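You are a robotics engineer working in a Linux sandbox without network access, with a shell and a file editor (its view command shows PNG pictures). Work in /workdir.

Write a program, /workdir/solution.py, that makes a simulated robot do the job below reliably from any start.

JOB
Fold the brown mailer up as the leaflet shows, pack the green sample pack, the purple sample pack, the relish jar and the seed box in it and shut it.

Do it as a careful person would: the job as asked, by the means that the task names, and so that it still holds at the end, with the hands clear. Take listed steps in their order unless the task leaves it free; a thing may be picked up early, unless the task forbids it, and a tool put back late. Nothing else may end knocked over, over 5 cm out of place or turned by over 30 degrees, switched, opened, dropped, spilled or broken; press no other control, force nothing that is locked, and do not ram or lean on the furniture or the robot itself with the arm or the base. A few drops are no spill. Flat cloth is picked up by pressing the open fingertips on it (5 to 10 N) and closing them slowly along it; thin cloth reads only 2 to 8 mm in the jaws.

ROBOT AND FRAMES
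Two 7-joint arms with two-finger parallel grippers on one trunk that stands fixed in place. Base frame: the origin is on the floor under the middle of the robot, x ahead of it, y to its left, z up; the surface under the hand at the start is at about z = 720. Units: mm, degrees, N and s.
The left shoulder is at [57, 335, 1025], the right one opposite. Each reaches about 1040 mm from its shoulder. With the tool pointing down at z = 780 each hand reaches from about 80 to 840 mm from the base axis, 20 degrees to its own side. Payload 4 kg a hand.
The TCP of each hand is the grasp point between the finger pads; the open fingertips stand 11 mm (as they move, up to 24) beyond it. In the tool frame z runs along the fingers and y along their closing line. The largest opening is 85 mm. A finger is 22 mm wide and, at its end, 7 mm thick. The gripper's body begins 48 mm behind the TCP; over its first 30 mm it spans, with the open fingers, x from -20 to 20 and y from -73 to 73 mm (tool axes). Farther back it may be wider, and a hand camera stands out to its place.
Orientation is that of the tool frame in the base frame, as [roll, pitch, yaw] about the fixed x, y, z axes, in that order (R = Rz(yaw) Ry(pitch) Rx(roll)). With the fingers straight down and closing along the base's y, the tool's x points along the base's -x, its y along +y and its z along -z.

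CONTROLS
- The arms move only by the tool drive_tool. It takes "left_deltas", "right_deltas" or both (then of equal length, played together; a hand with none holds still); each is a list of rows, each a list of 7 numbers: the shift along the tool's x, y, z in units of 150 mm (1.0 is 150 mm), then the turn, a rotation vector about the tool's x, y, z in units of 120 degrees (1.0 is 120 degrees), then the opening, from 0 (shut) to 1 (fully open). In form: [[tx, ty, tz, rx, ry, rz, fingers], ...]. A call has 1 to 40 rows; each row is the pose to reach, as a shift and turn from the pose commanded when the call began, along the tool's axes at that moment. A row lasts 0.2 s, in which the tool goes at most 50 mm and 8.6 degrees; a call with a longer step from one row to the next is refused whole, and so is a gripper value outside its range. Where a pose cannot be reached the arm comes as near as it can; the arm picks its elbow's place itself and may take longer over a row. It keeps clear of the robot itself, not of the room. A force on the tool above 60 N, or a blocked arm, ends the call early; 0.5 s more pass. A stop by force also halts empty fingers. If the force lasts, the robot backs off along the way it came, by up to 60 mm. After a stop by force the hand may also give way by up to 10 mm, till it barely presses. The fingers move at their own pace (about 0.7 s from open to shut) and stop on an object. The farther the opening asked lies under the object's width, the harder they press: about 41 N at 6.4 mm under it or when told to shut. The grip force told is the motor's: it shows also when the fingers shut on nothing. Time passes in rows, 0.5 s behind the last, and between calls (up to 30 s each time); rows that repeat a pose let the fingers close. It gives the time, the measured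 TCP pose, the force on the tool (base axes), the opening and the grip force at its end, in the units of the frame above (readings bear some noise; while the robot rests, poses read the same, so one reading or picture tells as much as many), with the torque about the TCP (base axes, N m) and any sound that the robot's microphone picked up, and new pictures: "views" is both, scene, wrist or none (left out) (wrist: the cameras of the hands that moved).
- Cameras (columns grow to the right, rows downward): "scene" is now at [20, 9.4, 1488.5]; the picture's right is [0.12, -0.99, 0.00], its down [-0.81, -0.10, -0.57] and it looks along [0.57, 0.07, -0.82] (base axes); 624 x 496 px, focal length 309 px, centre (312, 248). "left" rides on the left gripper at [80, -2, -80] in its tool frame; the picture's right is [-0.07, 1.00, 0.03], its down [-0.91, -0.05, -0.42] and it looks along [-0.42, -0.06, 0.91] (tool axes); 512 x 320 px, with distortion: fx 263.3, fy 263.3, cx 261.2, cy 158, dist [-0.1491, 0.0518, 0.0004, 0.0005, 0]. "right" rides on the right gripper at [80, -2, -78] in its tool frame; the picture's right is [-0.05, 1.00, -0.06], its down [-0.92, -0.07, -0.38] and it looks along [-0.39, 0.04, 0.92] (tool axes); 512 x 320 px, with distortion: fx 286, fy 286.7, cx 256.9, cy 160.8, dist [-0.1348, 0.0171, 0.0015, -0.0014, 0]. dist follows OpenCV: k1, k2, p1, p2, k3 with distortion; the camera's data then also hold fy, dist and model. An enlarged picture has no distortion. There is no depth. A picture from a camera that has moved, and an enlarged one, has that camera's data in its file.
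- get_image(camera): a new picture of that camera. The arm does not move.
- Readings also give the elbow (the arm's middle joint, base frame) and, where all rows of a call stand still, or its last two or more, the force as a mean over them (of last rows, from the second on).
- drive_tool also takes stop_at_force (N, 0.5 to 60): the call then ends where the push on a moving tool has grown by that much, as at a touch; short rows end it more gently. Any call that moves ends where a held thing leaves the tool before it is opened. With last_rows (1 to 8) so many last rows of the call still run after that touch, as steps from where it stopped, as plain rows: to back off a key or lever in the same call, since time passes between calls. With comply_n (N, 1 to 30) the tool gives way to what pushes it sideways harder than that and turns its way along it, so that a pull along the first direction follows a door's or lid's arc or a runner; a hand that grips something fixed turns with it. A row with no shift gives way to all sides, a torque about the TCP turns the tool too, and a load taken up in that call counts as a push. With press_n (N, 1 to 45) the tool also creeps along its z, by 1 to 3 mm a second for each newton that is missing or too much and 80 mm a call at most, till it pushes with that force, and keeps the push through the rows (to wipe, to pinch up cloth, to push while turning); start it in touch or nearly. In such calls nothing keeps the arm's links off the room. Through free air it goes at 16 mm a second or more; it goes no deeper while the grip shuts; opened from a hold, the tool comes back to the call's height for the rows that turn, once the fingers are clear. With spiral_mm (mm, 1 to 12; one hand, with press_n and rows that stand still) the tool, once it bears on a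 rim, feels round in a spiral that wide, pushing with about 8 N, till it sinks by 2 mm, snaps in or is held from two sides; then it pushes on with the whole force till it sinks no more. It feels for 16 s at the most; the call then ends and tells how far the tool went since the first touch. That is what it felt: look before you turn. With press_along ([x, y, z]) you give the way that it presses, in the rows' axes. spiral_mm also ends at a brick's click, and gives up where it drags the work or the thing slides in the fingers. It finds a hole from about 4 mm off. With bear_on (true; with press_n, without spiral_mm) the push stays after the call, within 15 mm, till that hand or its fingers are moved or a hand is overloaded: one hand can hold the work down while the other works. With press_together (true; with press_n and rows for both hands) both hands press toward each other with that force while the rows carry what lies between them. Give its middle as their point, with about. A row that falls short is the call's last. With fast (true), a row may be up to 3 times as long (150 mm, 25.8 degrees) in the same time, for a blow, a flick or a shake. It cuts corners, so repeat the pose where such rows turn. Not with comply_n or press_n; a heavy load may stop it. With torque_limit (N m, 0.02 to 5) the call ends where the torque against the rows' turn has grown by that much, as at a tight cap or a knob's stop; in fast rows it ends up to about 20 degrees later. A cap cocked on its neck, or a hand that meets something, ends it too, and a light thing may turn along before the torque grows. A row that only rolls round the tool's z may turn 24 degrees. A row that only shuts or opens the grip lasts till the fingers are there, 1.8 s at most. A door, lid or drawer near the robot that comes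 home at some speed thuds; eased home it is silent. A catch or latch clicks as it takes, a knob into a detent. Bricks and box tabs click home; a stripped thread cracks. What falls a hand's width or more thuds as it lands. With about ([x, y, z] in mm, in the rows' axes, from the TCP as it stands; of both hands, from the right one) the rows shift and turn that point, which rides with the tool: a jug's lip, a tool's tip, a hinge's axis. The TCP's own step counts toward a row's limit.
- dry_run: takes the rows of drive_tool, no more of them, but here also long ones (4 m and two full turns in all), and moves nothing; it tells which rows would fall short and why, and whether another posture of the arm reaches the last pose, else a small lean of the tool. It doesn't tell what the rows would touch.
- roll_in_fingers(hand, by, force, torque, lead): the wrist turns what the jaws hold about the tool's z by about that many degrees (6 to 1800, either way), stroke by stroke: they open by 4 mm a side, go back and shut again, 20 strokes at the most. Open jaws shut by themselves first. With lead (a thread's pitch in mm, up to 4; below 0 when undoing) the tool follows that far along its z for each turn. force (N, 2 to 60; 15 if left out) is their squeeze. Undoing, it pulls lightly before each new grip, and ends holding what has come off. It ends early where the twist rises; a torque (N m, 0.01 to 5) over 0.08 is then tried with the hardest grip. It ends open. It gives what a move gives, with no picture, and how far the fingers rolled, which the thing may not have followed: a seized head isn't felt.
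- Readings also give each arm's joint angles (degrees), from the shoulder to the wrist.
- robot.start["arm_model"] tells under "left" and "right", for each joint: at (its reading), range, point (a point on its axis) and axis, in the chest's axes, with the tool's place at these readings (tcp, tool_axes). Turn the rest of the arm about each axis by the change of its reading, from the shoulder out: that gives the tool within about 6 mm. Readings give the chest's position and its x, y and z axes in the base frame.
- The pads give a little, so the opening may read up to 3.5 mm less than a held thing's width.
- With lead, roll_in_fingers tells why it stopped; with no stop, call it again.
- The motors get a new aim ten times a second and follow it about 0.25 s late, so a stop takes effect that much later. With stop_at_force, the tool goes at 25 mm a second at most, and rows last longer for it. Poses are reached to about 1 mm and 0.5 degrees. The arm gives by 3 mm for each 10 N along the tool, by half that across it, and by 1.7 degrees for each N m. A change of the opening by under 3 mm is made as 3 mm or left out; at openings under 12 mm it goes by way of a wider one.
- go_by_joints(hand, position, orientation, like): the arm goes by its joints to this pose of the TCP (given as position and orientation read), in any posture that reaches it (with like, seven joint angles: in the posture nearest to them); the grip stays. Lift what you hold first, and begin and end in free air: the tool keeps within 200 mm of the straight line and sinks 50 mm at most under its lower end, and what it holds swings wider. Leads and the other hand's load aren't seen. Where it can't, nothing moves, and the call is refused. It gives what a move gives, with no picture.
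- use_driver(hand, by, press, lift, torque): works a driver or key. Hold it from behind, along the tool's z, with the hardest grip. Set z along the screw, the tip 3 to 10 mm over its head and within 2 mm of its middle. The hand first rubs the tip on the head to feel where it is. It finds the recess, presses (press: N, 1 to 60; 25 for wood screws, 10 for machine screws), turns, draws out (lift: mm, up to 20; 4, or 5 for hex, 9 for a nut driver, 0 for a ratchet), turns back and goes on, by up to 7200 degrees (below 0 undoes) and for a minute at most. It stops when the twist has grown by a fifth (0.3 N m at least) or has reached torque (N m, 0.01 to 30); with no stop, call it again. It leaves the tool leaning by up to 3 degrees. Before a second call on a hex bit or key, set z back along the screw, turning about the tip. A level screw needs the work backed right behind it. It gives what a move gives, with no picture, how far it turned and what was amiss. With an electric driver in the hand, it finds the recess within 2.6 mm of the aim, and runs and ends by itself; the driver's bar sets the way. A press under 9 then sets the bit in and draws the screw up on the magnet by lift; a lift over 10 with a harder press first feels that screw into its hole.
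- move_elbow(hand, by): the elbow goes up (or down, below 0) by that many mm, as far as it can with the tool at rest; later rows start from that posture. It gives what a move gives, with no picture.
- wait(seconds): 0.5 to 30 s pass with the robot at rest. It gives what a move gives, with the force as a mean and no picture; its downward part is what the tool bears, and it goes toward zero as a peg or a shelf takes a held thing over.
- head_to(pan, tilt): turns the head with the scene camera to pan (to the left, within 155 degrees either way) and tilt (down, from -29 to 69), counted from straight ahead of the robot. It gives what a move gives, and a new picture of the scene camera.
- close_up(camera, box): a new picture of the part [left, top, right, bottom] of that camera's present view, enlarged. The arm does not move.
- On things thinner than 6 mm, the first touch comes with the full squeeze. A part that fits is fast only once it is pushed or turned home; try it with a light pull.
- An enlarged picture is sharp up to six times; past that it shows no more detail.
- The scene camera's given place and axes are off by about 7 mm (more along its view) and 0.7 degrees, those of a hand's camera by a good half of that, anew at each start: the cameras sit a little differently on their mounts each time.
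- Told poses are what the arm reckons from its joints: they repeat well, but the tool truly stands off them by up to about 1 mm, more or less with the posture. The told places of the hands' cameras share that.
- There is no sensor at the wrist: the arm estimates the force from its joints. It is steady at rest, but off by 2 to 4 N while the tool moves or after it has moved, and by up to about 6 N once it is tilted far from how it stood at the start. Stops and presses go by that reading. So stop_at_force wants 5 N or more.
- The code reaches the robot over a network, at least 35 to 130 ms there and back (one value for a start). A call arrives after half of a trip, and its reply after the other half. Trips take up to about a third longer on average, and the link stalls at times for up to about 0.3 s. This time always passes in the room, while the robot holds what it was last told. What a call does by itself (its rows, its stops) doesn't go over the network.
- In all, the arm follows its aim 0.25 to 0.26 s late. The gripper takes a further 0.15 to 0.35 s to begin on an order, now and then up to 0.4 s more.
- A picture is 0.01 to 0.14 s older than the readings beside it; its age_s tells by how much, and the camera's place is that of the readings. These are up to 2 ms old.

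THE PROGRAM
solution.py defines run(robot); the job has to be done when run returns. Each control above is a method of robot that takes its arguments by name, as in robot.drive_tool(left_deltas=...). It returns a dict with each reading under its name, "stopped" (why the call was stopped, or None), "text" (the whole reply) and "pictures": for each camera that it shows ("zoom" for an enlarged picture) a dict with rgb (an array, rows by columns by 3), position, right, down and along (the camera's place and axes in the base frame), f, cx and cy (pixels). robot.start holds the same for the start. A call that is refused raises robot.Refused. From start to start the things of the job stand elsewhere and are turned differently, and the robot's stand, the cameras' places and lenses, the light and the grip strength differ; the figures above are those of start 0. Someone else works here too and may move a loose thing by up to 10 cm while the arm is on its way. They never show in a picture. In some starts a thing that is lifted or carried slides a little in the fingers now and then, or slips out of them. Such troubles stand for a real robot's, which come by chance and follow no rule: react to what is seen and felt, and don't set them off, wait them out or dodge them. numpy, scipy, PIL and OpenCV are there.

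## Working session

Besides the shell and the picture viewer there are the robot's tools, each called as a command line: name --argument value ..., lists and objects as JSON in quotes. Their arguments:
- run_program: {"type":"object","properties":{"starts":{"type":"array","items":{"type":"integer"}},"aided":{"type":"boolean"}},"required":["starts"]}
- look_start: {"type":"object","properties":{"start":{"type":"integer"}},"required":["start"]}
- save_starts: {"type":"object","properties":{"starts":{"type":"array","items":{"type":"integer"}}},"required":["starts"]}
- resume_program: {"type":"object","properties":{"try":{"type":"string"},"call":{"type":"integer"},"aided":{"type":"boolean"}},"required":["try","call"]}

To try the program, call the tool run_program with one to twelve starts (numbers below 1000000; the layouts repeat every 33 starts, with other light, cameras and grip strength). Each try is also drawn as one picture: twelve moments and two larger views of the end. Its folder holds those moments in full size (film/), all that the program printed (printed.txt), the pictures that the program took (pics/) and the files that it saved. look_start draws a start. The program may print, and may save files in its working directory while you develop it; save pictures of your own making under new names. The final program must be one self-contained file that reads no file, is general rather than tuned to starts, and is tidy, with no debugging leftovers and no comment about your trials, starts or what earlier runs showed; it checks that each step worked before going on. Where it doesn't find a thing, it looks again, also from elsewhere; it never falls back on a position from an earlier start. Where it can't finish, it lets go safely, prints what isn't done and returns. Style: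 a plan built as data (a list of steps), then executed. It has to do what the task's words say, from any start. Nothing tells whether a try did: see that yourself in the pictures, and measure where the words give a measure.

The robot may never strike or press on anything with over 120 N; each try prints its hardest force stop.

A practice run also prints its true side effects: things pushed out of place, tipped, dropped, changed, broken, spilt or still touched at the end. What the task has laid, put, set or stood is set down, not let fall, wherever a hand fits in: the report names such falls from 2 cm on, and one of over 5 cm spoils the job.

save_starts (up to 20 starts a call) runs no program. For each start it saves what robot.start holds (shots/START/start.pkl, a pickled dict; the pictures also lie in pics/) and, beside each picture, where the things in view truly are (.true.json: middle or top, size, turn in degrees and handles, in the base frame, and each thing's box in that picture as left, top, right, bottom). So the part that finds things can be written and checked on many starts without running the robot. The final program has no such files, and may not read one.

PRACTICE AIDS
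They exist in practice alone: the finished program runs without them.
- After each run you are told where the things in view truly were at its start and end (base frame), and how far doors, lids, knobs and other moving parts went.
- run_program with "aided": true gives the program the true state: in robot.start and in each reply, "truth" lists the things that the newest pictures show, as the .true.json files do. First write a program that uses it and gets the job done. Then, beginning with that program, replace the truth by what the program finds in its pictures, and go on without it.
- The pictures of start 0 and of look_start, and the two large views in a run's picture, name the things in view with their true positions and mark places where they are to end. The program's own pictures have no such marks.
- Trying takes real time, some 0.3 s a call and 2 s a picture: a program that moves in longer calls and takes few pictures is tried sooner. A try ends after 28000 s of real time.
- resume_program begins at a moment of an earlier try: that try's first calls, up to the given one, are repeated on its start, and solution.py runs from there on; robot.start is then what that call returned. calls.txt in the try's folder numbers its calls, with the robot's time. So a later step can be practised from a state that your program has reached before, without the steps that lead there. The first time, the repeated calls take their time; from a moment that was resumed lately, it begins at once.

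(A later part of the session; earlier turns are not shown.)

```bash
cd /workdir && cat src/5_fold.py
```

```text
# ---------------------------------------------------------------------------------------------------- moving the mailer

NOTCH_PAIRS = [((161.5, -73), (-102.5, 227)), ((-161.5, -73), (102.5, 227)),
               ((161.5, -73), (-161.5, 73)), ((-161.5, -73), (161.5, 73))]
MOST_SLANT = 62


def reaching(hand, tip):
    """The most upright direction of the fingers with which that hand reaches a point, and its lean."""
    outward = unit((tip - SHOULDER[hand]) * [1, 1, 0])
    for lean in range(70):
        along = sin(lean) * outward - cos(lean) * Z
        if np.linalg.norm(tip - (WRIST_BEHIND_TCP + tip_reach(0)) * along - SHOULDER[hand]) < 712:
            break
    return along, lean


def standing(hand, point):
    """The pose with the lowest corner of the shut fingers at this point."""
    along, camera = reaching(hand, point)[0], SIDE[hand] * Y
    rise = np.abs(tool_pose(point, along, camera, 0)[2, :2]) @ (FINGER_HALF_WIDTH, FINGER_THICKNESS)
    return tool_pose(point + rise * Z, along, camera, 0)


def steering(job, swing):
    """The frames that the blank goes through as its middle slides to the work spot's and it then turns by swing."""
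    start, end = apply(job.M, MIDDLE), apply(job.work_spot, MIDDLE)
    moves = [frame(p) for p in np.linspace(start, end, 6)]
    moves += [place(end, a) for a in np.linspace(0, swing, int(abs(swing) / 6) + 2)[1:]]
    return [T @ frame(-start) @ job.M for T in moves]


def steer(job):
    """One stroke toward the work spot, with a fingertip in each of two opposite notches of the flat blank."""
    rig, wanted, options = job.rig, wrap(yaw_of(job.work_spot) - yaw_of(job.M)), []
    for pair in NOTCH_PAIRS:
        notches = dict(zip(HANDS, sorted(((*p, 0.5) for p in pair), key=lambda p: -apply(job.M, p)[1])))
        slant = bearing(apply(job.M, notches["left"]) - apply(job.M, notches["right"])) - 90
        swing = np.clip(slant + wanted, -MOST_SLANT, MOST_SLANT) - slant
        lean = max(reaching(hand, apply(job.M, p))[1] for hand, p in notches.items())
        strain = max(0, abs(slant) - MOST_SLANT) + max(0, lean - 30)
        options.append((abs(wanted - swing) + 10 * strain + lean / 10, swing, notches))
    _, swing, notches = min(options, key=lambda option: option[0])

    def fingers(*stations):
        return {hand: [standing(hand, apply(M, p) + height * Z) for M, height in stations] for hand, p in notches.items()}

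    frames = steering(job, swing)
    rig.travel(fingers((job.M, 90), (job.M, 12)), 0)
    rig.drive(fingers((job.M, 5), *[(M, 0) for M in [job.M] + frames + frames[-1:]]), step=22)
    job.M = frames[-1]
    rig.drive(fingers((job.M, 90)))


def front_grip(job, hand, height, forward=0):
    return job.at(hand, (42, -56.5 - forward, height), (22, 0), 90, CARD)


@contextlib.contextmanager
def front_wall_held(job, hand, height=26, bear=8):
    """The hand grips the standing front wall and bears it down on the table; this gives the pose in which it does."""
    rig = job.rig
    rig.travel({hand: [front_grip(job, hand, *p) for p in ((130, 40), (72, 30), (70, 6), (height, 5))]}, 26)
    rig.drive({hand: [(front_grip(job, hand, height), 0)]})
    if not 1.2 < rig.opening(hand) < 6:
        raise Trouble("the front wall is not in the fingers")
    rig.drive({hand: [front_grip(job, hand, height - bear)]}, step=4)
    yield rig.aim[hand]
    rig.drive({hand: [front_grip(job, hand, height)]}, step=4)
    rig.set_jaws(hand, 26)
    rig.drive({hand: [front_grip(job, hand, *p) for p in ((height + 3, 6), (70, 6), (72, 30), (130, 50))]})


def slide_to(job, spot):
    """Slides the mailer by its front wall to the near spot or the work spot."""
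    with front_wall_held(job, "right", bear=0):
        job.M = getattr(job, spot).copy()
        job.rig.drive({"right": [front_grip(job, "right", 26)]}, step=10, spin=3)


# ---------------------------------------------------------------------------------------------------- folding

GIVE_PER_NEWTON = 0.52
SETTING_TIME = 7


class Press(namedtuple("Press", "point lean roll force")):
    """The left hand's fingertips holding the flat card down at a point."""

    def over(self, job, *heights):
        return [job.at("left", (*self.point, z), self.lean, self.roll) for z in heights]

    def down(self, job):
        return job.at("left", (*self.point, CARD - self.force * GIVE_PER_NEWTON), self.lean, self.roll, push=-Z)


def pry(job, hand, hinge, outward, length, roll, press, top, holding):
    """Lifts a flat panel by pushing a fingertip against its cut edge and swinging that up about the hinge.

    press is how far the finger aims past the edge. The other hand, in the pose holding, braces against the push.
    """
    rig, other, hinge, outward = job.rig, OTHER[hand], np.array([*hinge, 0.0]), np.array([*outward, 0.0])

    def edge(angle, beyond=0, offset=0):
        tip = hinge + (length + beyond) * (cos(angle) * outward + sin(angle) * Z) + offset
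        return job.at(hand, tip, (0, 0), roll, push=-outward)

    brace = frame(0.65 * press * job.M[:3, :3] @ (outward * [SIDE[hand], 1, 1])) @ holding
    rig.travel({hand: [edge(0, 10, 80 * Z), edge(0, 10, 10 * Z)]}, 0)
    rig.drive({hand: [edge(0, 7, -2.5 * Z)], other: [holding]}, step=7)
    rig.drive({hand: [edge(0, -press, -2.5 * Z)], other: [brace]}, step=4)
    rig.drive({hand: [edge(angle, 0, -press * outward) for angle in range(0, top + 1, 3)]})
    rig.drive({hand: [edge(top - 5, 6), edge(top - 17, 21)], other: [holding]}, step=15)


def raise_front(job, top=165):
    rig, press = job.rig, Press((-15, 25), (33, 0), 180, 42)

    def under(angle, radius=45):
        inward = np.array([0, sin(angle), cos(angle)])
        tip = np.array([55, -56.5 - radius * cos(angle), CARD / 2 + radius * sin(angle)]) - CARD / 2 * inward
        return job.at("right", tip, (20, np.interp(angle, (20, 110), (0, -15))), 180, push=inward if angle > 70 else Y)

    rig.travel({"left": press.over(job, 100, 14)}, 0)
    if job.angles["front wall"] < 12:
        pry(job, "right", (45, -56.5), (0, -1), 57.5, 180, 17, 45, press.down(job))
    else:
        rig.drive({"left": [press.down(job)]}, step=7)
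        rig.travel({"right": [under(45, 130)]}, 0)
    rig.travel({"right": [under(15, 72), under(6, 65)]})
    rig.drive({"right": [under(angle) for angle in np.linspace(8, top, 22)]}, step=8)
    rig.wait(SETTING_TIME)
    rig.drive({"right": [under(angle) for angle in np.linspace(top, 65, 9)] + [under(60, 100)]})
    rig.drive({"left": press.over(job, 0, 12, 40, 100)})


def crease_tuck(job):
    """Bends the tuck flap up a little, so that a fingertip can get under the lid."""
    press = Press((-40, 135), (35, 0), 170, 42)
    job.rig.travel({"left": press.over(job, 100, 14)}, 0)
    pry(job, "right", (45, 224.2), (0, 1), 51.3, 0, 15, 54, press.down(job))
    job.rig.drive({"left": press.over(job, 0, 12, 40, 100), "right": [frame(80 * Z) @ job.rig.aim["right"]]}, step=20)


def raise_back(job, top=165):
    """Swings the lid and the back wall over from under the tuck flap, then pushes the wall itself further."""
    rig, press = job.rig, Press((145, -25), (45, 0), 170, 38)

    def behind(angle, radius, lean, x=10, proud=0.0):
        inward = np.array([0, -sin(angle), cos(angle)])
        tip = np.array([x, 56.5 + radius * cos(angle), CARD / 2 + radius * sin(angle)]) - proud * inward
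        return job.at("right", tip, (15, lean), 0, push=inward if proud or angle > 75 else -Y)

    def on_wall(angle):
        return behind(angle, 45, 23, -10, CARD / 2)

    rig.travel({"left": press.over(job, 100, 14),
                "right": [job.at("right", (220, 270, 130), (15, 0), 0), behind(10, 232, 0), behind(4, 225, 0)]}, 0)
    rig.drive({"left": [press.down(job)], "right": [behind(1, 220, 0)]}, step=8)
    rig.drive({"right": [behind(*s) for s in (
        (1, 210, 0), (8, 203, 0), (16, 198, 5), (30, 191, 10), (45, 190, 15), (60, 192, 15), (75, 194, 15),
        (90, 196, 10), (110, 198, 0), (125, 199, 0), (142, 200, 0))]}, step=14)
    rig.wait(5)
    rig.drive({"right": [behind(a, 200, lean) for a, lean in ((125, 0), (110, 0), (95, 5), (80, 15), (62, 20))]}, step=30)
    rig.travel({"right": [job.at("right", (0, 150, 40), (15, 20), 0)]})
    rig.drive({"right": [on_wall(angle) for angle in np.linspace(60, top, 15)]}, step=15)
    rig.wait(SETTING_TIME)
    rig.drive({"right": [on_wall(angle) for angle in np.linspace(top, 65, 9)]
               + [job.at("right", (20, 125, 70), (15, 15), 0), job.at("right", (250, 125, 140), (15, 5), 0)]})
    rig.drive({"left": press.over(job, 0, 12, 40, 100)})


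def fold_ears(job, hand, top=168):
    """Sweeps the back ear and then the front ear of one side inward."""
    def on_ear(back, angle, radius=38):
        along, inward = np.array([cos(angle), -back * sin(angle), 0]), np.array([-sin(angle), -back * cos(angle), 0])
        lean = (42, np.interp(angle, (100, top), (-10, -27))) if back > 0 else (25, 0)
        return job.at(hand, (95, back * 58.5, 26) + radius * along - CARD / 2 * inward, lean, 180, push=inward)

    with front_wall_held(job, OTHER[hand]):
        for end, back in (("back", 1), ("front", -1)):
            now = job.angles[f"{hand} {end} ear"]
            if now >= EAR_RANGE[0]:
                continue
            start, aside = min(now, -25), job.at(hand, (190, 0, 70), (35, 0), 180)
            job.rig.travel({hand: [aside, on_ear(back, start - 10, 100), on_ear(back, start - 28, 47)]}, 0)
            job.rig.drive({hand: [on_ear(back, angle) for angle in np.linspace(start - 10, top, 21)]}, step=10)
            job.rig.drive({hand: [on_ear(back, angle) for angle in np.linspace(top, 50, 9)] + [aside]}, step=20)


def on_side(job, hand, x, z, lean, opening=0.0):
    """A station for the fingers that work on that hand's side wall."""
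    return job.at(hand, (x, -8, z), (lean, -6), 180, opening), opening


def raise_side(job, hand):
    """Pries the inner wall up, gets under it and lifts the whole side till it stands."""
    rig = job.rig
    with front_wall_held(job, OTHER[hand]) as holding:
        if job.angles[f"{hand} inner wall"] < 18:
            pry(job, hand, (163.1, -29), (1, 0), 57.4, 150, 16, 54, holding)
        rig.travel({hand: [on_side(job, hand, *s)[0] for s in ((243, 30, 10), (235, 6, 10))]}, 0)
        rig.drive({hand: [on_side(job, hand, *s) for s in (
            (215, 12, 10), (201, 38, 10), (180, 60, 15), (156, 78, 20), (132, 89, 25), (108, 94, 30), (82, 94, 30),
            (70, 91, 30))]}, step=12)
        rig.drive({hand: [on_side(job, hand, *s) for s in ((108, 96, 30), (135, 92, 30), (195, 85, 30))]}, step=25)


def seat_back(job, hand):
    """Pushes the back wall upright by the lid's wing, so that its ear lies below the side wall's top."""
    def finger(x, y):
        return job.at(hand, (x, y, 122), (45, 0), 170)

    job.rig.travel({hand: [finger(195, 60), finger(180, 125), finger(112, 125)]}, 0)
    job.rig.drive({hand: [finger(112, 44)]}, step=12)
    job.rig.drive({hand: [finger(112, 85), finger(195, 85)]})


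def roll_side(job, hand):
    """Rolls the inner wall over the ears and presses it down till its tabs click into the base."""
    rig = job.rig

    def fingers(*stations):
        return {hand: [on_side(job, hand, *s) for s in stations]}

    def astride(inner, outer):
        (x, z), (dx, dz) = np.add(inner, outer) / 2, np.subtract(outer, inner)
        return x, z, -bearing((dx, dz)), math.hypot(dx, dz)

    with front_wall_held(job, OTHER[hand]) as holding:
        if not job.locked:
            foot = job.M @ frame((0, -56.5, 0))
            rig.drive({OTHER[hand]: [foot @ frame((0, 0, 0), rotation(2.5 * X)) @ np.linalg.inv(foot) @ holding]})
        seat_back(job, hand)
        rig.travel({hand: [on_side(job, hand, 200, 80, 35)[0]]})
        rig.drive(fingers((172, 52, 42), (150, 52, 45), (125, 65, 45), (103, 68, 45)), step=20)
        rig.drive(fingers((94, 63, 40), (90, 57, 35), (91, 52, 15)), step=4, spin=4)
        rig.wait(2)
        rig.drive(fingers((100, 70, 15), (170, 85, 35)), step=25)
        seat_back(job, hand)
        clicks = rig.clicks
        rig.drive(fingers((195, 110, 40), astride((131, 109), (170, 70))), step=30)
        rig.drive(fingers(astride((89, 75), (130, 30)), astride((73, 84), (113, 34)), astride((62, 86), (100, 35)),
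                          astride((54, 64), (100, 35))), step=12)
        rig.drive(fingers(astride((57, 42), (100, 32)), astride((63, 29), (100, 28)), astride((75, 27), (100, 27))),
                  step=5, spin=4)
        for inner, z in ((83, 29), (89, 32)):
            rig.drive(fingers(astride((inner, z), (100, z))))
        rig.drive(fingers((94.8, 32, 0, 8)))
        rolled = rig.opening(hand) < 13
        if rolled:
            rig.drive(fingers((94.8, 10, 0, 8), (94.8, 10, 0, 8), (94.8, 24, 0, 8)), step=4)
        rig.set_jaws(hand, 30)
        rig.drive({hand: [job.at(hand, (95, -15, 78), (0, -6), 180)]})
        if not rolled:
            raise Trouble("the inner wall does not close on the ears")
        rig.drive(fingers((95, 72, 0)))
        if rig.opening(hand) > 1.5:
            raise Trouble("the side wall sprang open")
        rig.drive(fingers((95, 44, 0), (95, 44, 0), (95, 70, 0)), step=4)
        rig.drive({hand: [job.at(hand, (110, -25, 110), (10, -6), 180)]})
        if rig.clicks > clicks:
            job.locked.add(hand)
            job.angles.update({f"{hand} {panel}": 90.0 for panel in SIDE_PANELS})


# ---------------------------------------------------------------------------------------------------- the lid

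LID_HINGE, LID_LENGTH, TUCK_LENGTH = np.array([56.5, 59.5]), 109.7, 51.3
# As the lid comes down: its angle, that of the tuck flap, and the lean of the hand that leads both.
SHUTTING = np.array([(0, 92, 20), (15, 95, 8), (30, 98, -5), (45, 105, -18), (57, 113, -28), (68, 111, -35)])


def on_lid(lid, height, depth=0.0):
    """(y, z) of the point this far up the lid and this far in front of its middle plane."""
    return LID_HINGE + height * np.array([-sin(lid), cos(lid)]) - depth * np.array([cos(lid), sin(lid)])


def on_tuck(lid, tuck, radius):
    """(y, z) of the point on the tuck flap's outer face this far from its hinge."""
    return on_lid(lid, LID_LENGTH + radius * cos(tuck) + CARD / 2 * sin(tuck), radius * sin(tuck) - CARD / 2 * cos(tuck))


def fold_wing(job, hand, top=179):
    rig = job.rig

    def on_wing(angle, radius=40):
        along, inward = np.array([cos(angle), -sin(angle), 0]), np.array([-sin(angle), -cos(angle), 0])
        share = np.interp(angle, (40, 150), (0, 1))
        return job.at(hand, (87, 56.5, 113) + radius * along - CARD / 2 * inward, (58, -50 * share), 90 - 18 * share,
                      push=inward)

    aside = job.at(hand, (190, 20, 130), (58, 0), 90)
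    with front_wall_held(job, OTHER[hand], WALL_GRIP_OVER_GOODS):
        rig.travel({hand: [aside, job.at(hand, (180, 90, 120), (58, 0), 90), on_wing(-25, 46)]}, 0)
        rig.drive({hand: [on_wing(angle) for angle in np.linspace(-5, top, 22)]}, step=10)
        rig.wait(SETTING_TIME)
        rig.drive({hand: [on_wing(angle) for angle in np.linspace(top, 60, 8)] + [aside]}, step=15)


def fold_tuck(job, top=100):
    """Bends the tuck flap forward by pressing down on its cut edge."""
    def on_edge(tuck, rise=0):
        y, z = on_tuck(np.interp(tuck, (40, 70), (-3, -1)), tuck, TUCK_LENGTH) + (2, -2)
        return job.at("right", (25, y, z + rise), (15, 0), 180)

    now = job.angles["tuck flap"]
    job.rig.travel({"right": [job.at("right", (170, 0, 270), (20, 0), 170), on_edge(now, 30), on_edge(now, 6)]}, 0)
    job.rig.drive({"right": [on_edge(tuck) for tuck in [*np.linspace(now, top, 12), top]]}, step=10)
    job.rig.drive({"right": [on_edge(tuck) for tuck in np.linspace(top, 45, 5)] + [on_edge(45, 20)]}, step=15)


def shut_lid(job):
    """Leads the lid down with the tuck flap bent between the open fingers, while the left hand backs the box."""
    rig, now = job.rig, job.angles["lid"]

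    def cage(lid, tuck, lean, slack=0, back=0):
        front, across, normal = on_tuck(lid, tuck, 38), np.array([cos(lean), -sin(lean)]), np.array([cos(lid), sin(lid)])
        opening = (on_lid(lid, 0, -CARD / 2) - front) @ normal / (across @ normal) + slack
        return job.at("right", (10, *(front + across * opening / 2)), (0, lean), 90, opening) @ frame(-back * Z), opening

    def on_top(lid, lean, opening):
        tip = on_lid(lid, 80, -CARD / 2) + opening / 2 * np.array([-cos(lean), sin(lean)])
        return job.at("right", (10, *tip), (0, lean), 90, opening), opening

    def backing(*points):
        return [job.at("left", p, (56, 42), 15, push=-Y) for p in points]

    lean = np.interp(now, SHUTTING[:, 0], SHUTTING[:, 2])
    with front_wall_held(job, "left", WALL_GRIP_OVER_GOODS) if now < 5 else contextlib.nullcontext():
        if now < 5:
            fold_tuck(job)
        rig.travel({"right": [cage(now, 45, lean - 10, 12, back)[0] for back in (45, 25)]}, 40)
        rig.drive({"right": [cage(now, 50, lean - 8, 10), cage(now, 70, lean - 4, 5), cage(now, 92, lean)]}, 4, 3)
    rig.travel({"left": [job.at("left", (190, -80, 130), (30, 0), 90)]
                + backing((170, 100, 90), (20, 85, 35), (-5, 58.5, 30))}, 0)
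    rig.drive({"right": [cage(*station) for station in SHUTTING if station[0] > min(now, 60)]}, 5, 3)
    rig.drive({"right": [on_top(76, -22, 46), on_top(84, -15, 50), on_top(94, -15, 54)]}, 3, 3)
    rig.wait(10)
    job.angles.update({"lid": 90.0, "tuck flap": 90.0})
    rig.travel({"left": backing((20, 85, 35), (170, 100, 110))})
    rig.drive({"right": [on_top(84, -15, 54), on_top(65, -15, 62)]}, step=5)
    rig.drive({"right": [frame(70 * Z) @ rig.aim["right"]]})
```

```bash
cd /workdir && cat src/6_goods.py src/7_plan.py; cat dev/hooks.py; cat dev/fake.py
```

```text
# ---------------------------------------------------------------------------------------------------- the goods

# How each of the goods is held for packing: the fingertips' height over its foot, how far they sit off its middle,
# the hand's lean, and its turns against the thing. Then where it goes in the box, and from which side it comes in.
Packing = namedtuple("Packing", "height ahead lean turns slot entry")
PACKING = {
    "green sample pack": Packing(22, 0, 18, (90, 270), lambda t: (t.width / 2 - 75, 52 - t.length / 2), (6, -8)),
    "purple sample pack": Packing(22, 0, 18, (90, 270), lambda t: (75 - t.width / 2, 52 - t.length / 2), (-6, -8)),
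    "relish jar": Packing(22, 0, 18, range(0, 360, 30), lambda t: (0, 52 - t.width / 2), (0, -7)),
    "seed box": Packing(9, 10, 0, (0, 180), lambda t: (0, t.width / 2 - 47), (0, 0)),
}
WALL_GRIP_OVER_GOODS = 30
CARRY_HEIGHT, OVER_WALL, LOOK_BACK = 44, 68, 75
OUT_OF_THE_WAY = 82


class Grasp(namedtuple("Grasp", "hand turn lean tilt packs")):
    """A way to hold a thing; packs tells whether it can go into the box so."""

    def span(self, thing):
        return thing.width if self.turn % 180 else thing.length

    def pose(self, thing, back=0):
        packing, heading = PACKING[thing.name], thing.yaw + self.turn
        tip = apply(place(thing.point, heading), (packing.ahead * self.packs, 0, packing.height))
        return leaning(tip, heading, self.lean, self.span(thing), self.tilt) @ frame(-back * Z)


def obstacles(job, name):
    """Points on all that a hand should keep off while it handles that thing. Unknown things count as tall."""
    points = [job.map.clutter[::2] + height * Z for height in range(0, 300, 30)]
    for solid in job.mailer() + [thing.bulk() for thing in job.things.values() if thing.name != name]:
        points += [np.linspace(a, b, 9) for a, b in itertools.combinations(solid, 2)]
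    return cKDTree(np.vstack(points))


def strain(grasp, thing, around):
    """How far a grasp is beyond the arm's easy range or comes too near the obstacles; 0 for a sound one."""
    finger = grasp.span(thing) / 2 + 12
    balls = np.array([(0, finger, 0, 15), (0, -finger, 0, 15), (0, 55, -60, 28), (0, -55, -60, 28),
                      (80, 0, -98, 28), (0, 0, -120, 58), (0, 0, -210, 58), (0, 0, -300, 62)])
    total = 0.0
    for T in (grasp.pose(thing), grasp.pose(thing, LOOK_BACK)):
        total += 20 * max(0, -ease(grasp.hand, T))
        total += np.maximum(0, balls[:, 3] - around.query(apply(T, balls[:, :3]), distance_upper_bound=70)[0]).sum()
    return total


def packing_grasps(name):
    return [Grasp(hand, turn, PACKING[name].lean, 0, True) for hand in HANDS for turn in PACKING[name].turns]


def packing_grasp(job, thing, around):
    """The easiest sound grasp with which the thing can go straight into the box, if there is one."""
    own_side = within(job.work_spot, thing.point)[0]
    sound = [grasp for grasp in packing_grasps(thing.name)
             if own_side * SIDE[grasp.hand] > -60 and strain(grasp, thing, around) == 0]
    return max(sound, key=lambda grasp: ease(grasp.hand, grasp.pose(thing)), default=None)


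def blank_distance(job):
    """For each cell of the map, how far it is from where the blank will be moved and folded."""
    frames = [job.M] if job.locked else steering(job, wrap(yaw_of(job.work_spot) - yaw_of(job.M))) + [job.near_spot]
    return job.map.distance_from([np.vstack(mailer_solids(M, FLAT)) for M in frames])


def parking(job, thing, around):
    """A grasp, and the thing as that grasp can set it down: out of the blank's way and ready to be packed."""
    others = job.map.distance_from([other.bulk() for other in job.things.values() if other.name != thing.name])
    free = (job.map.room > 55) & (blank_distance(job) > OUT_OF_THE_WAY + 10) & (others > 65)
    spots = job.map.grid[::3, ::3][free[::3, ::3]]
    spots = sorted(spots, key=lambda p: math.dist(p, thing.point) + 1.5 * math.dist(p, job.work_spot[:3, 3]))
    turns = range(0, 360, 90 if GOODS[thing.name].length else 30)
    tilts = (0, -18, 18) if thing.length > 1.8 * thing.width else (0,)

    def cost(grasp):
        return (strain(grasp, thing, around) + abs(grasp.lean) / 10 + abs(grasp.tilt) + 40 * (grasp.span(thing) > 67)
                - min(60, ease(grasp.hand, grasp.pose(thing))) / 20)

    grasps = [Grasp(*way, False) for way in itertools.product(HANDS, turns, (15, 0, -15, -28, -40, -50), tilts)]
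    for grasp in sorted(grasps, key=cost)[:6]:
        for spot, heading in itertools.product(spots, (90, 120, 60, 150, 30, 0, -30, -60, -90)):
            parked = thing._replace(point=spot, yaw=SIDE[grasp.hand] * heading - grasp.turn)
            if (ease(grasp.hand, grasp.pose(parked)) > 0 and strain(grasp, parked, around) == 0
                    and packing_grasp(job, parked, around)):
                return grasp, parked
    raise Trouble(f"there is no free place for the {thing.name}")


def pick(job, thing, grasp):
    """Looks at the thing from close by, and closes the fingers on it no harder than it takes to hold it."""
    rig, hand, boxed = job.rig, grasp.hand, job.in_box(thing.point)
    rig.travel({hand: [grasp.pose(thing, back) for back in ((170, LOOK_BACK) if boxed else (LOOK_BACK,))]}, FULL_OPENING)
    seen = job.look_for(thing.name, job.view(hand).balance(job.mailer() + thing.solids()), thing.point, (30, 30))
    if not seen or abs(wrap(seen.yaw - thing.yaw, 180)) > 25:
        raise Trouble(f"the {thing.name} is no longer where it was")
    thing = job.things[thing.name] = seen._replace(yaw=thing.yaw + wrap(seen.yaw - thing.yaw, 180))
    span = grasp.span(thing)
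    rig.drive({hand: [(grasp.pose(thing, 40), span + (7 if boxed else 18))]})
    if rig.drive({hand: [grasp.pose(thing)]}, step=5, touch=9):
        raise Trouble(f"a finger met something on its way to the {thing.name}")
    for under in (2.5, 5.6, 8.7):
        rig.set_jaws(hand, span - under)
        if rig.squeeze(hand) > 4.5:
            job.load = grasp, thing
            return thing
    raise Trouble(f"the fingers found no {thing.name}")


def raised(thing, height):
    return thing._replace(point=thing.point + height * Z)


def way_out(job, grasp, thing, entry=(0, 0)):
    """The thing's stations from where it stands to the lane beside the box; with the blank flat, only upward."""
    if not job.locked:
        return [raised(thing, 10), raised(thing, CARRY_HEIGHT)]
    side, (x, y, z) = SIDE[grasp.hand], within(job.M, thing.point)
    lane = max(290, side * x)

    def station(point, heading=None):
        yaw = thing.yaw if heading is None else side * heading - grasp.turn
        return thing._replace(point=apply(job.M, point), yaw=yaw)

    if not job.in_box(thing.point):
        return [raised(thing, 10), raised(thing, CARRY_HEIGHT), station((side * lane, y, CARRY_HEIGHT))]
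    inside = np.add((x, y), entry)
    return [station((x, y, z + 4)), station((*inside, z + 6)),
            station((*(inside - (0, (OVER_WALL - z) * tan(grasp.lean))), OVER_WALL)),
            station((side * 170, -60, OVER_WALL), 150), station((side * 290, -40, CARRY_HEIGHT), 130)]


def set_down(job, goal, entry=(0, 0)):
    """Carries the held thing to where goal shows it, lowers it till it stands, and lets go."""
    (grasp, thing), rig = job.load, job.rig
    hand, boxed = grasp.hand, job.in_box(goal.point)
    way_in = [grasp.pose(t) for t in way_out(job, grasp, goal, entry)[::-1] + [raised(goal, -0.5)]]
    guarded = 3 if boxed else 1
    rig.travel({hand: [grasp.pose(t) for t in way_out(job, grasp, thing)] + way_in[:-guarded]}, step=25, carrying=True)
    if rig.squeeze(hand) < 1.5:
        raise Trouble(f"the {thing.name} slipped out of the fingers")
    job.load, job.things[thing.name] = (grasp, goal), goal
    touched = rig.drive({hand: way_in[-guarded:]}, step=4, touch=8, carrying=True)
    if touched and boxed and (rig.pose(hand) - grasp.pose(goal))[2, 3] > 14 and not job.in_box(thing.point):
        job.load = grasp, raised(goal, (rig.pose(hand) - grasp.pose(goal))[2, 3])
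        set_down(job, thing)
        raise Trouble(f"the {thing.name} met something on its way into the box")
    rig.set_jaws(hand, rig.opening(hand) + (6 if boxed else 16))
    job.load = None
    rig.drive({hand: [rig.aim[hand] @ frame(-back * Z) for back in (10, 25, 50, 150 if boxed else LOOK_BACK)]})


def shift_aside(job, thing):
    grasp, parked = parking(job, thing, obstacles(job, thing.name))
    held = pick(job, thing, grasp)
    set_down(job, held._replace(point=parked.point, yaw=parked.yaw))


def in_the_way(job, name):
    """How far the thing lies inside the room that the blank needs."""
    return max(0.0, OUT_OF_THE_WAY - job.map.value(blank_distance(job), job.things[name].point))


def park(job, name):
    """Sets the thing aside if it is in the blank's way or cannot be packed from where it lies."""
    if in_the_way(job, name) or not packing_grasp(job, job.things[name], obstacles(job, name)):
        shift_aside(job, job.find(name))


def in_slot(job, thing, turn):
    """The thing as it stands in its place in the box, where the hand's camera faces the front."""
    return thing._replace(point=apply(job.M, (*PACKING[thing.name].slot(thing), CARD)), yaw=yaw_of(job.M) - 90 - turn)


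def pack(job, name):
    thing = job.find(name)
    around = obstacles(job, name)
    if not job.in_box(thing.point) and not packing_grasp(job, thing, around):
        shift_aside(job, thing)
        job.rig.go_home()
        thing = job.find(name)
    grasp = packing_grasp(job, thing, around) or min(packing_grasps(name), key=lambda g: strain(g, thing, around))
    set_down(job, in_slot(job, pick(job, thing, grasp), grasp.turn), PACKING[name].entry)


# ---------------------------------------------------------------------------------------------------- checks
# A check looks at the work and tells how far it is amiss: 0 is right, and up to 1 will do after the last try.

EAR_RANGE = (66, 115)
SIDE_PANELS = ("outer wall", "wall top", "inner wall")


def set_aside(job, name):
    job.find(name)
    return in_the_way(job, name) / 30


def lies_at(job, spot):
    job.locate()
    goal = getattr(job, spot)
    off = math.dist(apply(job.M, MIDDLE), apply(goal, MIDDLE))
    return max(0, off / 14 - 1, abs(wrap(yaw_of(job.M) - yaw_of(goal))) / 5 - 1)


def folded(job, ranges, also=(), more_views=()):
    """ranges gives the angles that some panels should have; also names others that may have moved."""
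    job.locate([*ranges, *also], more_views)
    return max(max(0, low - job.angles[name], job.angles[name] - high) for name, (low, high) in ranges.items()) / 6


def side_locked(job, hand):
    names = [f"{hand} {panel}" for panel in SIDE_PANELS]
    if hand in job.locked and folded(job, {names[0]: (84, 100)}) == 0:
        job.angles[names[0]] = 90.0
        return 0
    job.locked.discard(hand)
    job.locate(names)
    return math.inf


def packed(job, name):
    job.locate()
    thing = job.find(name)
    if not job.in_box(thing.point):
        return math.inf
    goal = in_slot(job, thing, PACKING[name].turns[0])
    askew = abs(wrap(thing.yaw - goal.yaw, 180)) if GOODS[name].length else 0
    return min(1, max(0, math.dist(thing.point, goal.point) - 9, askew - 14))


def lid_shut(job):
    """A lid that stands ajar hardly shows from above, so a hand's camera looks at it from the side."""
    job.rig.travel({"right": [job.at("right", (150, 40, 120), (45, 0), 180)]}, 0)
    from_the_side = job.view("right")
    job.rig.go_home()
    return folded(job, {"lid": (84, 95)}, ["tuck flap"], [from_the_side])


# ---------------------------------------------------------------------------------------------------- the plan

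# act and check are each a function with its arguments. A step without a check raises Trouble by itself.
Step = namedtuple("Step", "what act check tries", defaults=(None, 3))

PLAN = [
    Step("find the mailer", (find_mailer,)),
    Step("find the goods", (find_goods,)),
    *[Step(f"clear the {name} out of the way", (park, name), (set_aside, name), 5) for name in GOODS],
    Step("turn the blank's front to the robot", (steer,), (lies_at, "work_spot"), 6),
    Step("raise the front wall", (raise_front,),
         (folded, {"front wall": (80, 105)}, ["left front ear", "right front ear"])),
    Step("draw the blank near", (slide_to, "near_spot"), (lies_at, "near_spot")),
    Step("crease the tuck flap", (crease_tuck,), (folded, {"tuck flap": (14, 80)})),
    Step("raise the back wall", (raise_back,), (folded, {"back wall": (77, 100)}, ["left back ear", "right back ear"])),
    Step("slide the mailer back", (slide_to, "work_spot"), (lies_at, "work_spot")),
    *[Step(f"fold the {hand} ears in", (fold_ears, hand),
           (folded, {f"{hand} back ear": EAR_RANGE, f"{hand} front ear": EAR_RANGE}, ["back wall", "front wall"]))
      for hand in HANDS],
    *[Step(f"raise the {hand} side wall", (raise_side, hand),
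           (folded, {f"{hand} outer wall": (22, 95)}, [f"{hand} inner wall", "back wall"])) for hand in HANDS],
    *[Step(f"roll the {hand} inner wall in", (roll_side, hand), (side_locked, hand), 4) for hand in HANDS],
    *[Step(f"pack the {name}", (pack, name), (packed, name), 5) for name in GOODS],
    *[Step(f"fold the {hand} wing of the lid", (fold_wing, hand), (folded, {f"{hand} lid wing": (88, 115)}))
      for hand in HANDS],
    Step("tuck the flap in and shut the lid", (shut_lid,), (lid_shut,)),
]


def let_go(job):
    """Sets down what a hand carries, frees the card, and draws both hands up and home."""
    rig = job.rig
    if job.load and rig.squeeze(job.load[0].hand) > 1.5:
        hand = job.load[0].hand
        with contextlib.suppress(Trouble):
            drop = rig.tip(hand)[2] - job.table - PACKING[job.load[1].name].height
            rig.drive({hand: [frame(-drop * Z) @ rig.aim[hand]]}, step=4, touch=8)
    job.load = None
    for hand in HANDS:
        if rig.aim[hand] is HOME[hand]:
            continue
        with contextlib.suppress(Trouble):
            if rig.opening(hand) > 1.2:
                rig.set_jaws(hand, max(26, rig.opening(hand) + 6))
            rig.drive({hand: [rig.aim[hand] @ frame(-70 * Z)]}, step=15)
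            rig.drive({hand: [frame(max(0, job.table + 240 - rig.tip(hand)[2]) * Z) @ rig.aim[hand]]})
    with contextlib.suppress(Trouble):
        rig.go_home()


def carry_out(job, step):
    """Tries a step till its check is content. Tells whether the work can go on."""
    for _ in range(step.tries):
        amiss = math.inf
        try:
            step.act[0](job, *step.act[1:])
            job.rig.go_home()
            amiss = 0
        except Trouble as trouble:
            print(f"Trying to {step.what}: {trouble}")
            let_go(job)
        if step.check:
            try:
                amiss = step.check[0](job, *step.check[1:])
            except Trouble as trouble:
                print(f"After trying to {step.what}: {trouble}")
                let_go(job)
                amiss = math.inf
        if amiss == 0:
            break
    return amiss <= 1


def run(robot):
    job = Job(robot)
    for number, step in enumerate(PLAN):
        if not carry_out(job, step):
            let_go(job)
            print("Not done: " + "; ".join(left.what for left in PLAN[number:]) + ".")
            return
    print("The mailer is folded, packed and shut.")


# ---- development hooks
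import pickle, sys, time as _time, traceback
np.set_printoptions(precision=1, suppress=True, linewidth=200)
def out(*a):
    with open('log.txt', 'a') as f: print(*a, file=f)
AB={'left':'L','right':'R','back':'b','front':'f','wall':'W','ear':'E','outer':'o','inner':'i','top':'t','lid':'lid','wing':'Wg','tuck':'tuck','flap':'','base':'B'}
def ab(n): return ''.join(AB[w] for w in n.split())
_seen={}; _J=[]; _truth={}; _n=[0,0]
def changes(truth):
    s=[]
    for t in truth or []:
        if t['name']=='brown mailer': k,v='M',f"{t['centre'][0]:.0f},{t['centre'][1]:.0f},{t['centre'][2]:.0f}y{t['yaw']:.0f}t{t['tilt']}"; _truth['M']=t
        elif 'moves' in t and t['name'].startswith('brown'): k,v=ab(t['name'][13:]),f"{t['now']+0.01:.0f}".replace('-0','0'); _truth[k]=t['now']
        else: continue
        if _seen.get(k,'0')!=v: s.append(f'{k}={v}')
        _seen[k]=v
    for t in truth or []:
        if t['name'] in ('sample pack','relish jar','seed box'):
            v=f"{t['name'][:3]}{[int(c) for c in t['centre']]}y{t['yaw']:.0f}t{t['tilt']}".replace(' ','')
            if v not in _seen: s.append(v); _seen[v]=1
    return ' '.join(s)
_call=Rig.call
def call(self,control,**k):
    r=_call(self,control,**k); _n[1]+=1
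    f=sys._getframe(1)
    while f.f_code.co_name in ('drive','travel','wait','set_jaws','view','view_around','reset_arm','<listcomp>','<dictcomp>'): f=f.f_back
    s=f"  #{_n[1]} [{r['time']:.0f}] {f.f_code.co_name}:{f.f_lineno} "; job=_J[0]
    for h in HANDS:
        if h+'_deltas' in k and f.f_code.co_name!='go_home':
            s+=f"{h[0]}{within(job.M,self.tip(h))} F{np.round(self.reading[h+'_ft_force']@job.M[:3,:3]).astype(int)} o{self.opening(h)}/{self.squeeze(h):.0f} "
    s=re.sub(r'(?<=\S) +',' ',s).replace('[ ','[')
    if control=='close_up':
        _n[0]+=1; p=dict(r['pictures']['zoom']); p['rgb']=cv2.imencode('.png',p['rgb'])[1]
        with open('data.pkl','ab') as fh: pickle.dump(dict(n=_n[0],call=_n[1],cam=k['camera'],pic=p,by=f.f_code.co_name,step=_seen.get('step'),truth=r.get('truth'),M=job.M,angles=dict(job.angles),mounts=job.mounts,locked=set(job.locked),things={n:tuple(t) for n,t in job.things.items()}),fh)
        s+=f"pic{_n[0]} "
    ex=[l[:160] for l in r['text'].split('\n') if l.startswith('heard') or 'out of reach' in l]+([r['stopped'][:90]] if r['stopped'] else [])
    c=changes(r.get('truth'))
    if control!='go_by_joints' or c or ex: out(s+c,*ex)
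    return r
Rig.call=call
_locate=Job.locate
def locate(self,panels=(),more_views=()):
    _locate(self,panels,more_views); m=_truth.get('M')
    e=np.r_[self.M[:2,3]-m['centre'][:2],wrap(yaw_of(self.M)-m['yaw'])] if m else np.r_[self.M[:2,3],yaw_of(self.M)]
    out(' LOC',e,f"edge{_seen['edge']:.2f}",*[f"{ab(n)}={self.angles[n]:.0f}"+(f"({_truth[ab(n)]:.0f})" if ab(n) in _truth else '') for n in panels])
Job.locate=locate
_fm=fit_mailer
def fit_mailer(*a):
    r=_fm(*a); _seen['edge']=r[2]; return r
_ft=find_thing
def find_thing(view,name,*a):
    t=_ft(view,name,*a); T=[x for x in _J[0].rig.reading.get('truth') or [] if name.endswith(x['name'])]
    s=f" SEE {name[:4]} {view.camera[0]} {t.point[:2]} y{t.yaw:.0f} w{t.width:.1f} m{t.match:.2f}"
    if T:
        x=min(T,key=lambda x:math.dist(x['centre'][:2],t.point[:2])); s+=f" err{t.point[:2]-x['centre'][:2]} y{wrap(t.yaw-x['yaw'],180)*bool(GOODS[name].length):.0f} w{t.width-x['size'][0]:.1f}"
    if sys._getframe(1).f_code.co_name!='find_goods' or s not in _seen: out(s)
    _seen[s]=1
    return t
_pick=pick
def pick(job,thing,grasp):
    out(' PICK',thing.name[:4],*grasp); return _pick(job,thing,grasp)
_print=print
def print(*a): out('SAY',*a); _print(*a)
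_carry=carry_out
def carry_out(job,step):
    if not _J: _J.append(job)
    _seen['step']=step.what
    out(f"STEP {PLAN.index(step)} #{_n[1]} [{job.rig.reading['time']:.0f}] {step.what}")
    with open('states.pkl','ab') as fh: pickle.dump((PLAN.index(step),_n[1],dict(M=job.M,angles=job.angles,mounts=job.mounts,locked=job.locked,work_spot=job.work_spot,near_spot=job.near_spot),{n:tuple(t) for n,t in job.things.items()},job.map and dict(room=job.map.room.astype('u1').clip(0,120),clutter=job.map.clutter.astype('i2'))),fh)
    try: return _carry(job,step)
    except Exception: out('CRASH',traceback.format_exc()); raise
"""kinematic stand-in for the robot: reports joint margins and clearances per call"""
import sys, pickle, inspect, numpy as np
from scipy.spatial.transform import Rotation as R
from scipy.spatial import cKDTree
sys.path.insert(0,'/workdir')
import solution as S
AB={'left':'L','right':'R','back':'b','front':'f','wall':'W','ear':'E','outer':'o','inner':'i','top':'t','lid':'lid','wing':'Wg','tuck':'tuck','flap':''}
SHOW='TB'
st=pickle.load(open('/workdir/shots/2/start.pkl','rb'))
def box(x0,x1,y0,y1,d0,d1,s=5):
    g=[np.linspace(a,b,max(2,int(abs(b-a)/s)+1)) for a,b in ((x0,x1),(y0,y1),(d0,d1))]
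    P=np.stack(np.meshgrid(*g,indexing='ij'),-1); m=np.ones(P.shape[:3],bool); m[1:-1,1:-1,1:-1]=False
    return P[m]
def cyl(r,d0,d1): return np.array([(r*np.cos(a),r*np.sin(a),d) for d in np.arange(d0,d1,8) for a in np.linspace(0,6.28,28)])
_c={}
def cloud(o):
    o=round(o/3)*3
    if o in _c: return _c[o]
    b=S.tip_reach(0)-S.tip_reach(o); h=o/2
    tip=[box(-11,11,h,h+6.5,b,b+6,3),box(-11,11,h,h+12.5,b+8,b+37,4)]
    body=[box(-13 if d<60 else -17,13 if d<60 else 17,h if d<70 else 0,np.interp(d,(38+b,46+b,85),(h+12.5,h+30,62)),d,d+1) for d in np.arange(40+b,86,4)]
    body+=[box(-20,20,0,np.interp(d,(90,125),(62,40)),d,d+1,8) for d in range(90,125,8)]
    mir=lambda L:np.vstack(L+[p*[1,-1,1] for p in L])
    body=np.vstack([mir(body),box(-55,-20,-18,18,107,150,8),box(62,97,-13,13,105,140,7),box(20,70,-13,13,125,150,8),cyl(38,125,170),cyl(46,170,380),box(0,80,-48,48,165,195,10)])
    _c[o]=[p*[1,1,-1]+[0,0,S.tip_reach(0)] for p in (mir(tip),body)]
    return _c[o]
def panel_gap(name,T,P):
    q=S.apply(np.linalg.inv(T),P); o=np.array(S.PANELS[name][3],float); e=np.roll(o,-1,0)-o
    n=np.c_[e[:,1],-e[:,0]]/np.linalg.norm(e,axis=1)[:,None]
    a=(q[:,:2]@n.T-(o*n).sum(1)).max(1); b=abs(q[:,2]-1.5)-1.5
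    return np.hypot(np.maximum(a,0),np.maximum(b,0)).min()
class Arm:
    def __init__(s,m):
        s.at=np.array(m['at']); s.p=np.array(m['point'])+[0,0,1025]; s.a=np.array(m['axis']); s.lim=np.array(m['range'])
        s.T=S.frame(np.array(m['tcp'])+[0,0,1025],R.from_matrix(np.array(m['tool_axes']).T).as_matrix()); s.q=s.at.copy()
    def fk(s):
        T=np.eye(4); P=[];A=[]
        for p,a,d in zip(s.p,s.a,s.q-s.at):
            P.append(S.apply(T,p)); A.append(T[:3,:3]@a); r=S.rotation(S.unit(a)*d); T=T@S.frame(p-r@p,r)
        return T@s.T,np.array(P),np.array(A)
    def ik(s,G,n=6):
        for _ in range(n):
            T,P,A=s.fk(); e=np.r_[(G-T)[:3,3]/300,R.from_matrix(G[:3,:3]@T[:3,:3].T).as_rotvec()]
            if abs(e).max()<2e-3: break
            J=np.c_[np.cross(A,T[:3,3]-P)/300,A].T
            s.q=s.q+np.clip(np.degrees(J.T@np.linalg.solve(J@J.T+1e-3*np.eye(6),e)),-15,15); s.q[3]=max(s.q[3],2)
        s.G=G
class Fake:
    class Refused(Exception): pass
    def __init__(s):
        s.arm={h:Arm(st['arm_model'][h]) for h in S.HANDS}; s.open={h:85 for h in S.HANDS}; s.t=0; s.job=None
        for a in s.arm.values(): a.G=a.T
        s.start={**st,**s.reply()}
    def reply(s):
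        d={'stopped':None,'text':'','time':s.t}
        for h,a in s.arm.items():
            d.update({h+'_position':a.G[:3,3],h+'_orientation':R.from_matrix(a.G[:3,:3]).as_euler('xyz',degrees=True),h+'_opening':2.8 if s.open[h]==0 and any(x.function=='front_wall_held' for x in inspect.stack(0)) else s.open[h],h+'_ft_force':[0,0,0],h+'_finger_force':8,h+'_joint angles':a.q,h+'_elbow':0})
        return d
    def wait(s,seconds): s.t+=seconds; return s.reply()
    def go_by_joints(s,hand,position,orientation,like):
        s.arm[hand].q=np.array(like,float); s.arm[hand].ik(S.frame(position,R.from_euler('xyz',orientation,degrees=True).as_matrix()),40); return s.reply()
    def drive_tool(s,**k):
        rows={h:k[h+'_deltas'] for h in S.HANDS if h+'_deltas' in k}; G0={h:s.arm[h].G for h in rows}; W={}; job=s.job
        def note(key,v,i):
            if key not in W or v<W[key][0]: W[key]=(v,i)
        F=S.panel_frames(job.angles); n=len(next(iter(rows.values())))
        for i in range(n):
            for h in rows:
                r=np.array(rows[h][i]); a=s.arm[h]; a.ik(G0[h]@S.frame(r[:3]*150,R.from_rotvec(r[3:6]*120,degrees=True).as_matrix())); s.open[h]=r[6]*85
                m=np.minimum(a.q-a.lim[:,0],a.lim[:,1]-a.q)
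                for j in range(7):
                    if m[j]<8: note(f'{h[0]}J{j+1}',m[j],i)
                w=np.linalg.norm(S.apply(a.G,(0,0,-310))-a.p[1])
                if w>722: note(f'{h[0]}far',735-w,i)
            C={h:[S.apply(np.linalg.inv(job.M)@s.arm[h].G,c) for c in cloud(s.open[h])] for h in S.HANDS}
            d=cKDTree(np.vstack(C['left'])).query(np.vstack(C['right'])[::3],distance_upper_bound=40)[0].min()
            if d<30: note('hands',d,i)
            for h in rows:
                if C[h][1][:,2].min()<6: note(f'{h[0]}table',C[h][1][:,2].min(),i)
                for nm,T in F.items():
                    for part,c,lim in zip('TB',C[h],(3,6)):
                        g=panel_gap(nm,T,c)
                        if g<lim and part in SHOW: note(f"{h[0]}{part}:{''.join(AB.get(w,w) for w in nm.split())}",g,i)
                for t in job.things.values():
                    if job.load and job.load[1].name==t.name or t.name==getattr(s,'busy',None): continue
                    q=S.within(S.place(t.point,t.yaw),S.apply(job.M,np.vstack(C[h])))
                    g=np.linalg.norm(np.maximum(0,np.abs(q-[0,0,t.height/2])-[t.width/2,t.length/2,t.height/2]),axis=1).min()
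                    if g<4: note(f'{h[0]}:{t.name[:4]}',g,i)
        s.t+=n*.2+.5
        if W:
            f=[f'{x.function}:{x.lineno}' for x in inspect.stack(0) if x.filename.endswith('solution.py') and x.function not in('call','drive','travel','run','set_jaws')]
            print(f'{s.t:.0f}s','<'.join(f[:2]),f'n{n}',' '.join(f'{k}={v:.0f}@{i}' for k,(v,i) in W.items()))
        return s.reply()
def make(x=505,y=0,yaw=-90):
    f=Fake(); job=S.Job(f); f.job=job; job.M=S.place((x,y,720),yaw); job.work_spot=job.M.copy(); job.near_spot=S.place((425,y,720),-90)
    for h in S.HANDS: job.rig.reset_arm(h)
    return job
def whole(x,y,only=''):
    job=make(x,y)
    class Map: clutter=np.array([[2000.,0,720]]*2)
    job.map=Map; job.find=lambda n: job.things[n]
    for n,p,yaw,w in zip(S.GOODS,((600,320),(620,-330),(480,330),(480,-330)),(30,-30,0,-90),(38,38,51,43)):
        job.things[n]=S.Thing(n,np.array([p[0],p[1]+y,720.]),yaw,w,S.GOODS[n].height+2,1)
    for st_ in S.PLAN[6:]:
        w=st_.what; h=st_.act[1] if len(st_.act)>1 else None; job.rig.robot.busy=h
        if S.re.search(only,w):
            print('--',w); st_.act[0](job,*st_.act[1:])
        A=job.angles
        if 'front wall' in w: A.update({'front wall':90,'left front ear':-35,'right front ear':-35})
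        if 'crease' in w: A['tuck flap']=32
        if 'back wall' in w: A.update({'back wall':86,'left back ear':-22,'right back ear':-22})
        if 'ears' in w: A.update({h+' back ear':80,h+' front ear':89,'back wall':76})
        if 'side wall' in w: A.update({h+' outer wall':43,h+' inner wall':32})
        if 'roll' in w: A.update({h+' '+p:90 for p in S.SIDE_PANELS}); A['back wall']=89; job.locked.add(h)
        if 'wing' in w: A[h+' lid wing']=96
        job.rig.go_home()
    job.rig.travel({"right": [job.at("right", (150, 40, 120), (45, 0), 180)]}, 0)
if __name__=='__main__':
    SHOW=sys.argv[3] if len(sys.argv)>3 else ''
    whole(float(sys.argv[1]),float(sys.argv[2]),*sys.argv[4:])
```

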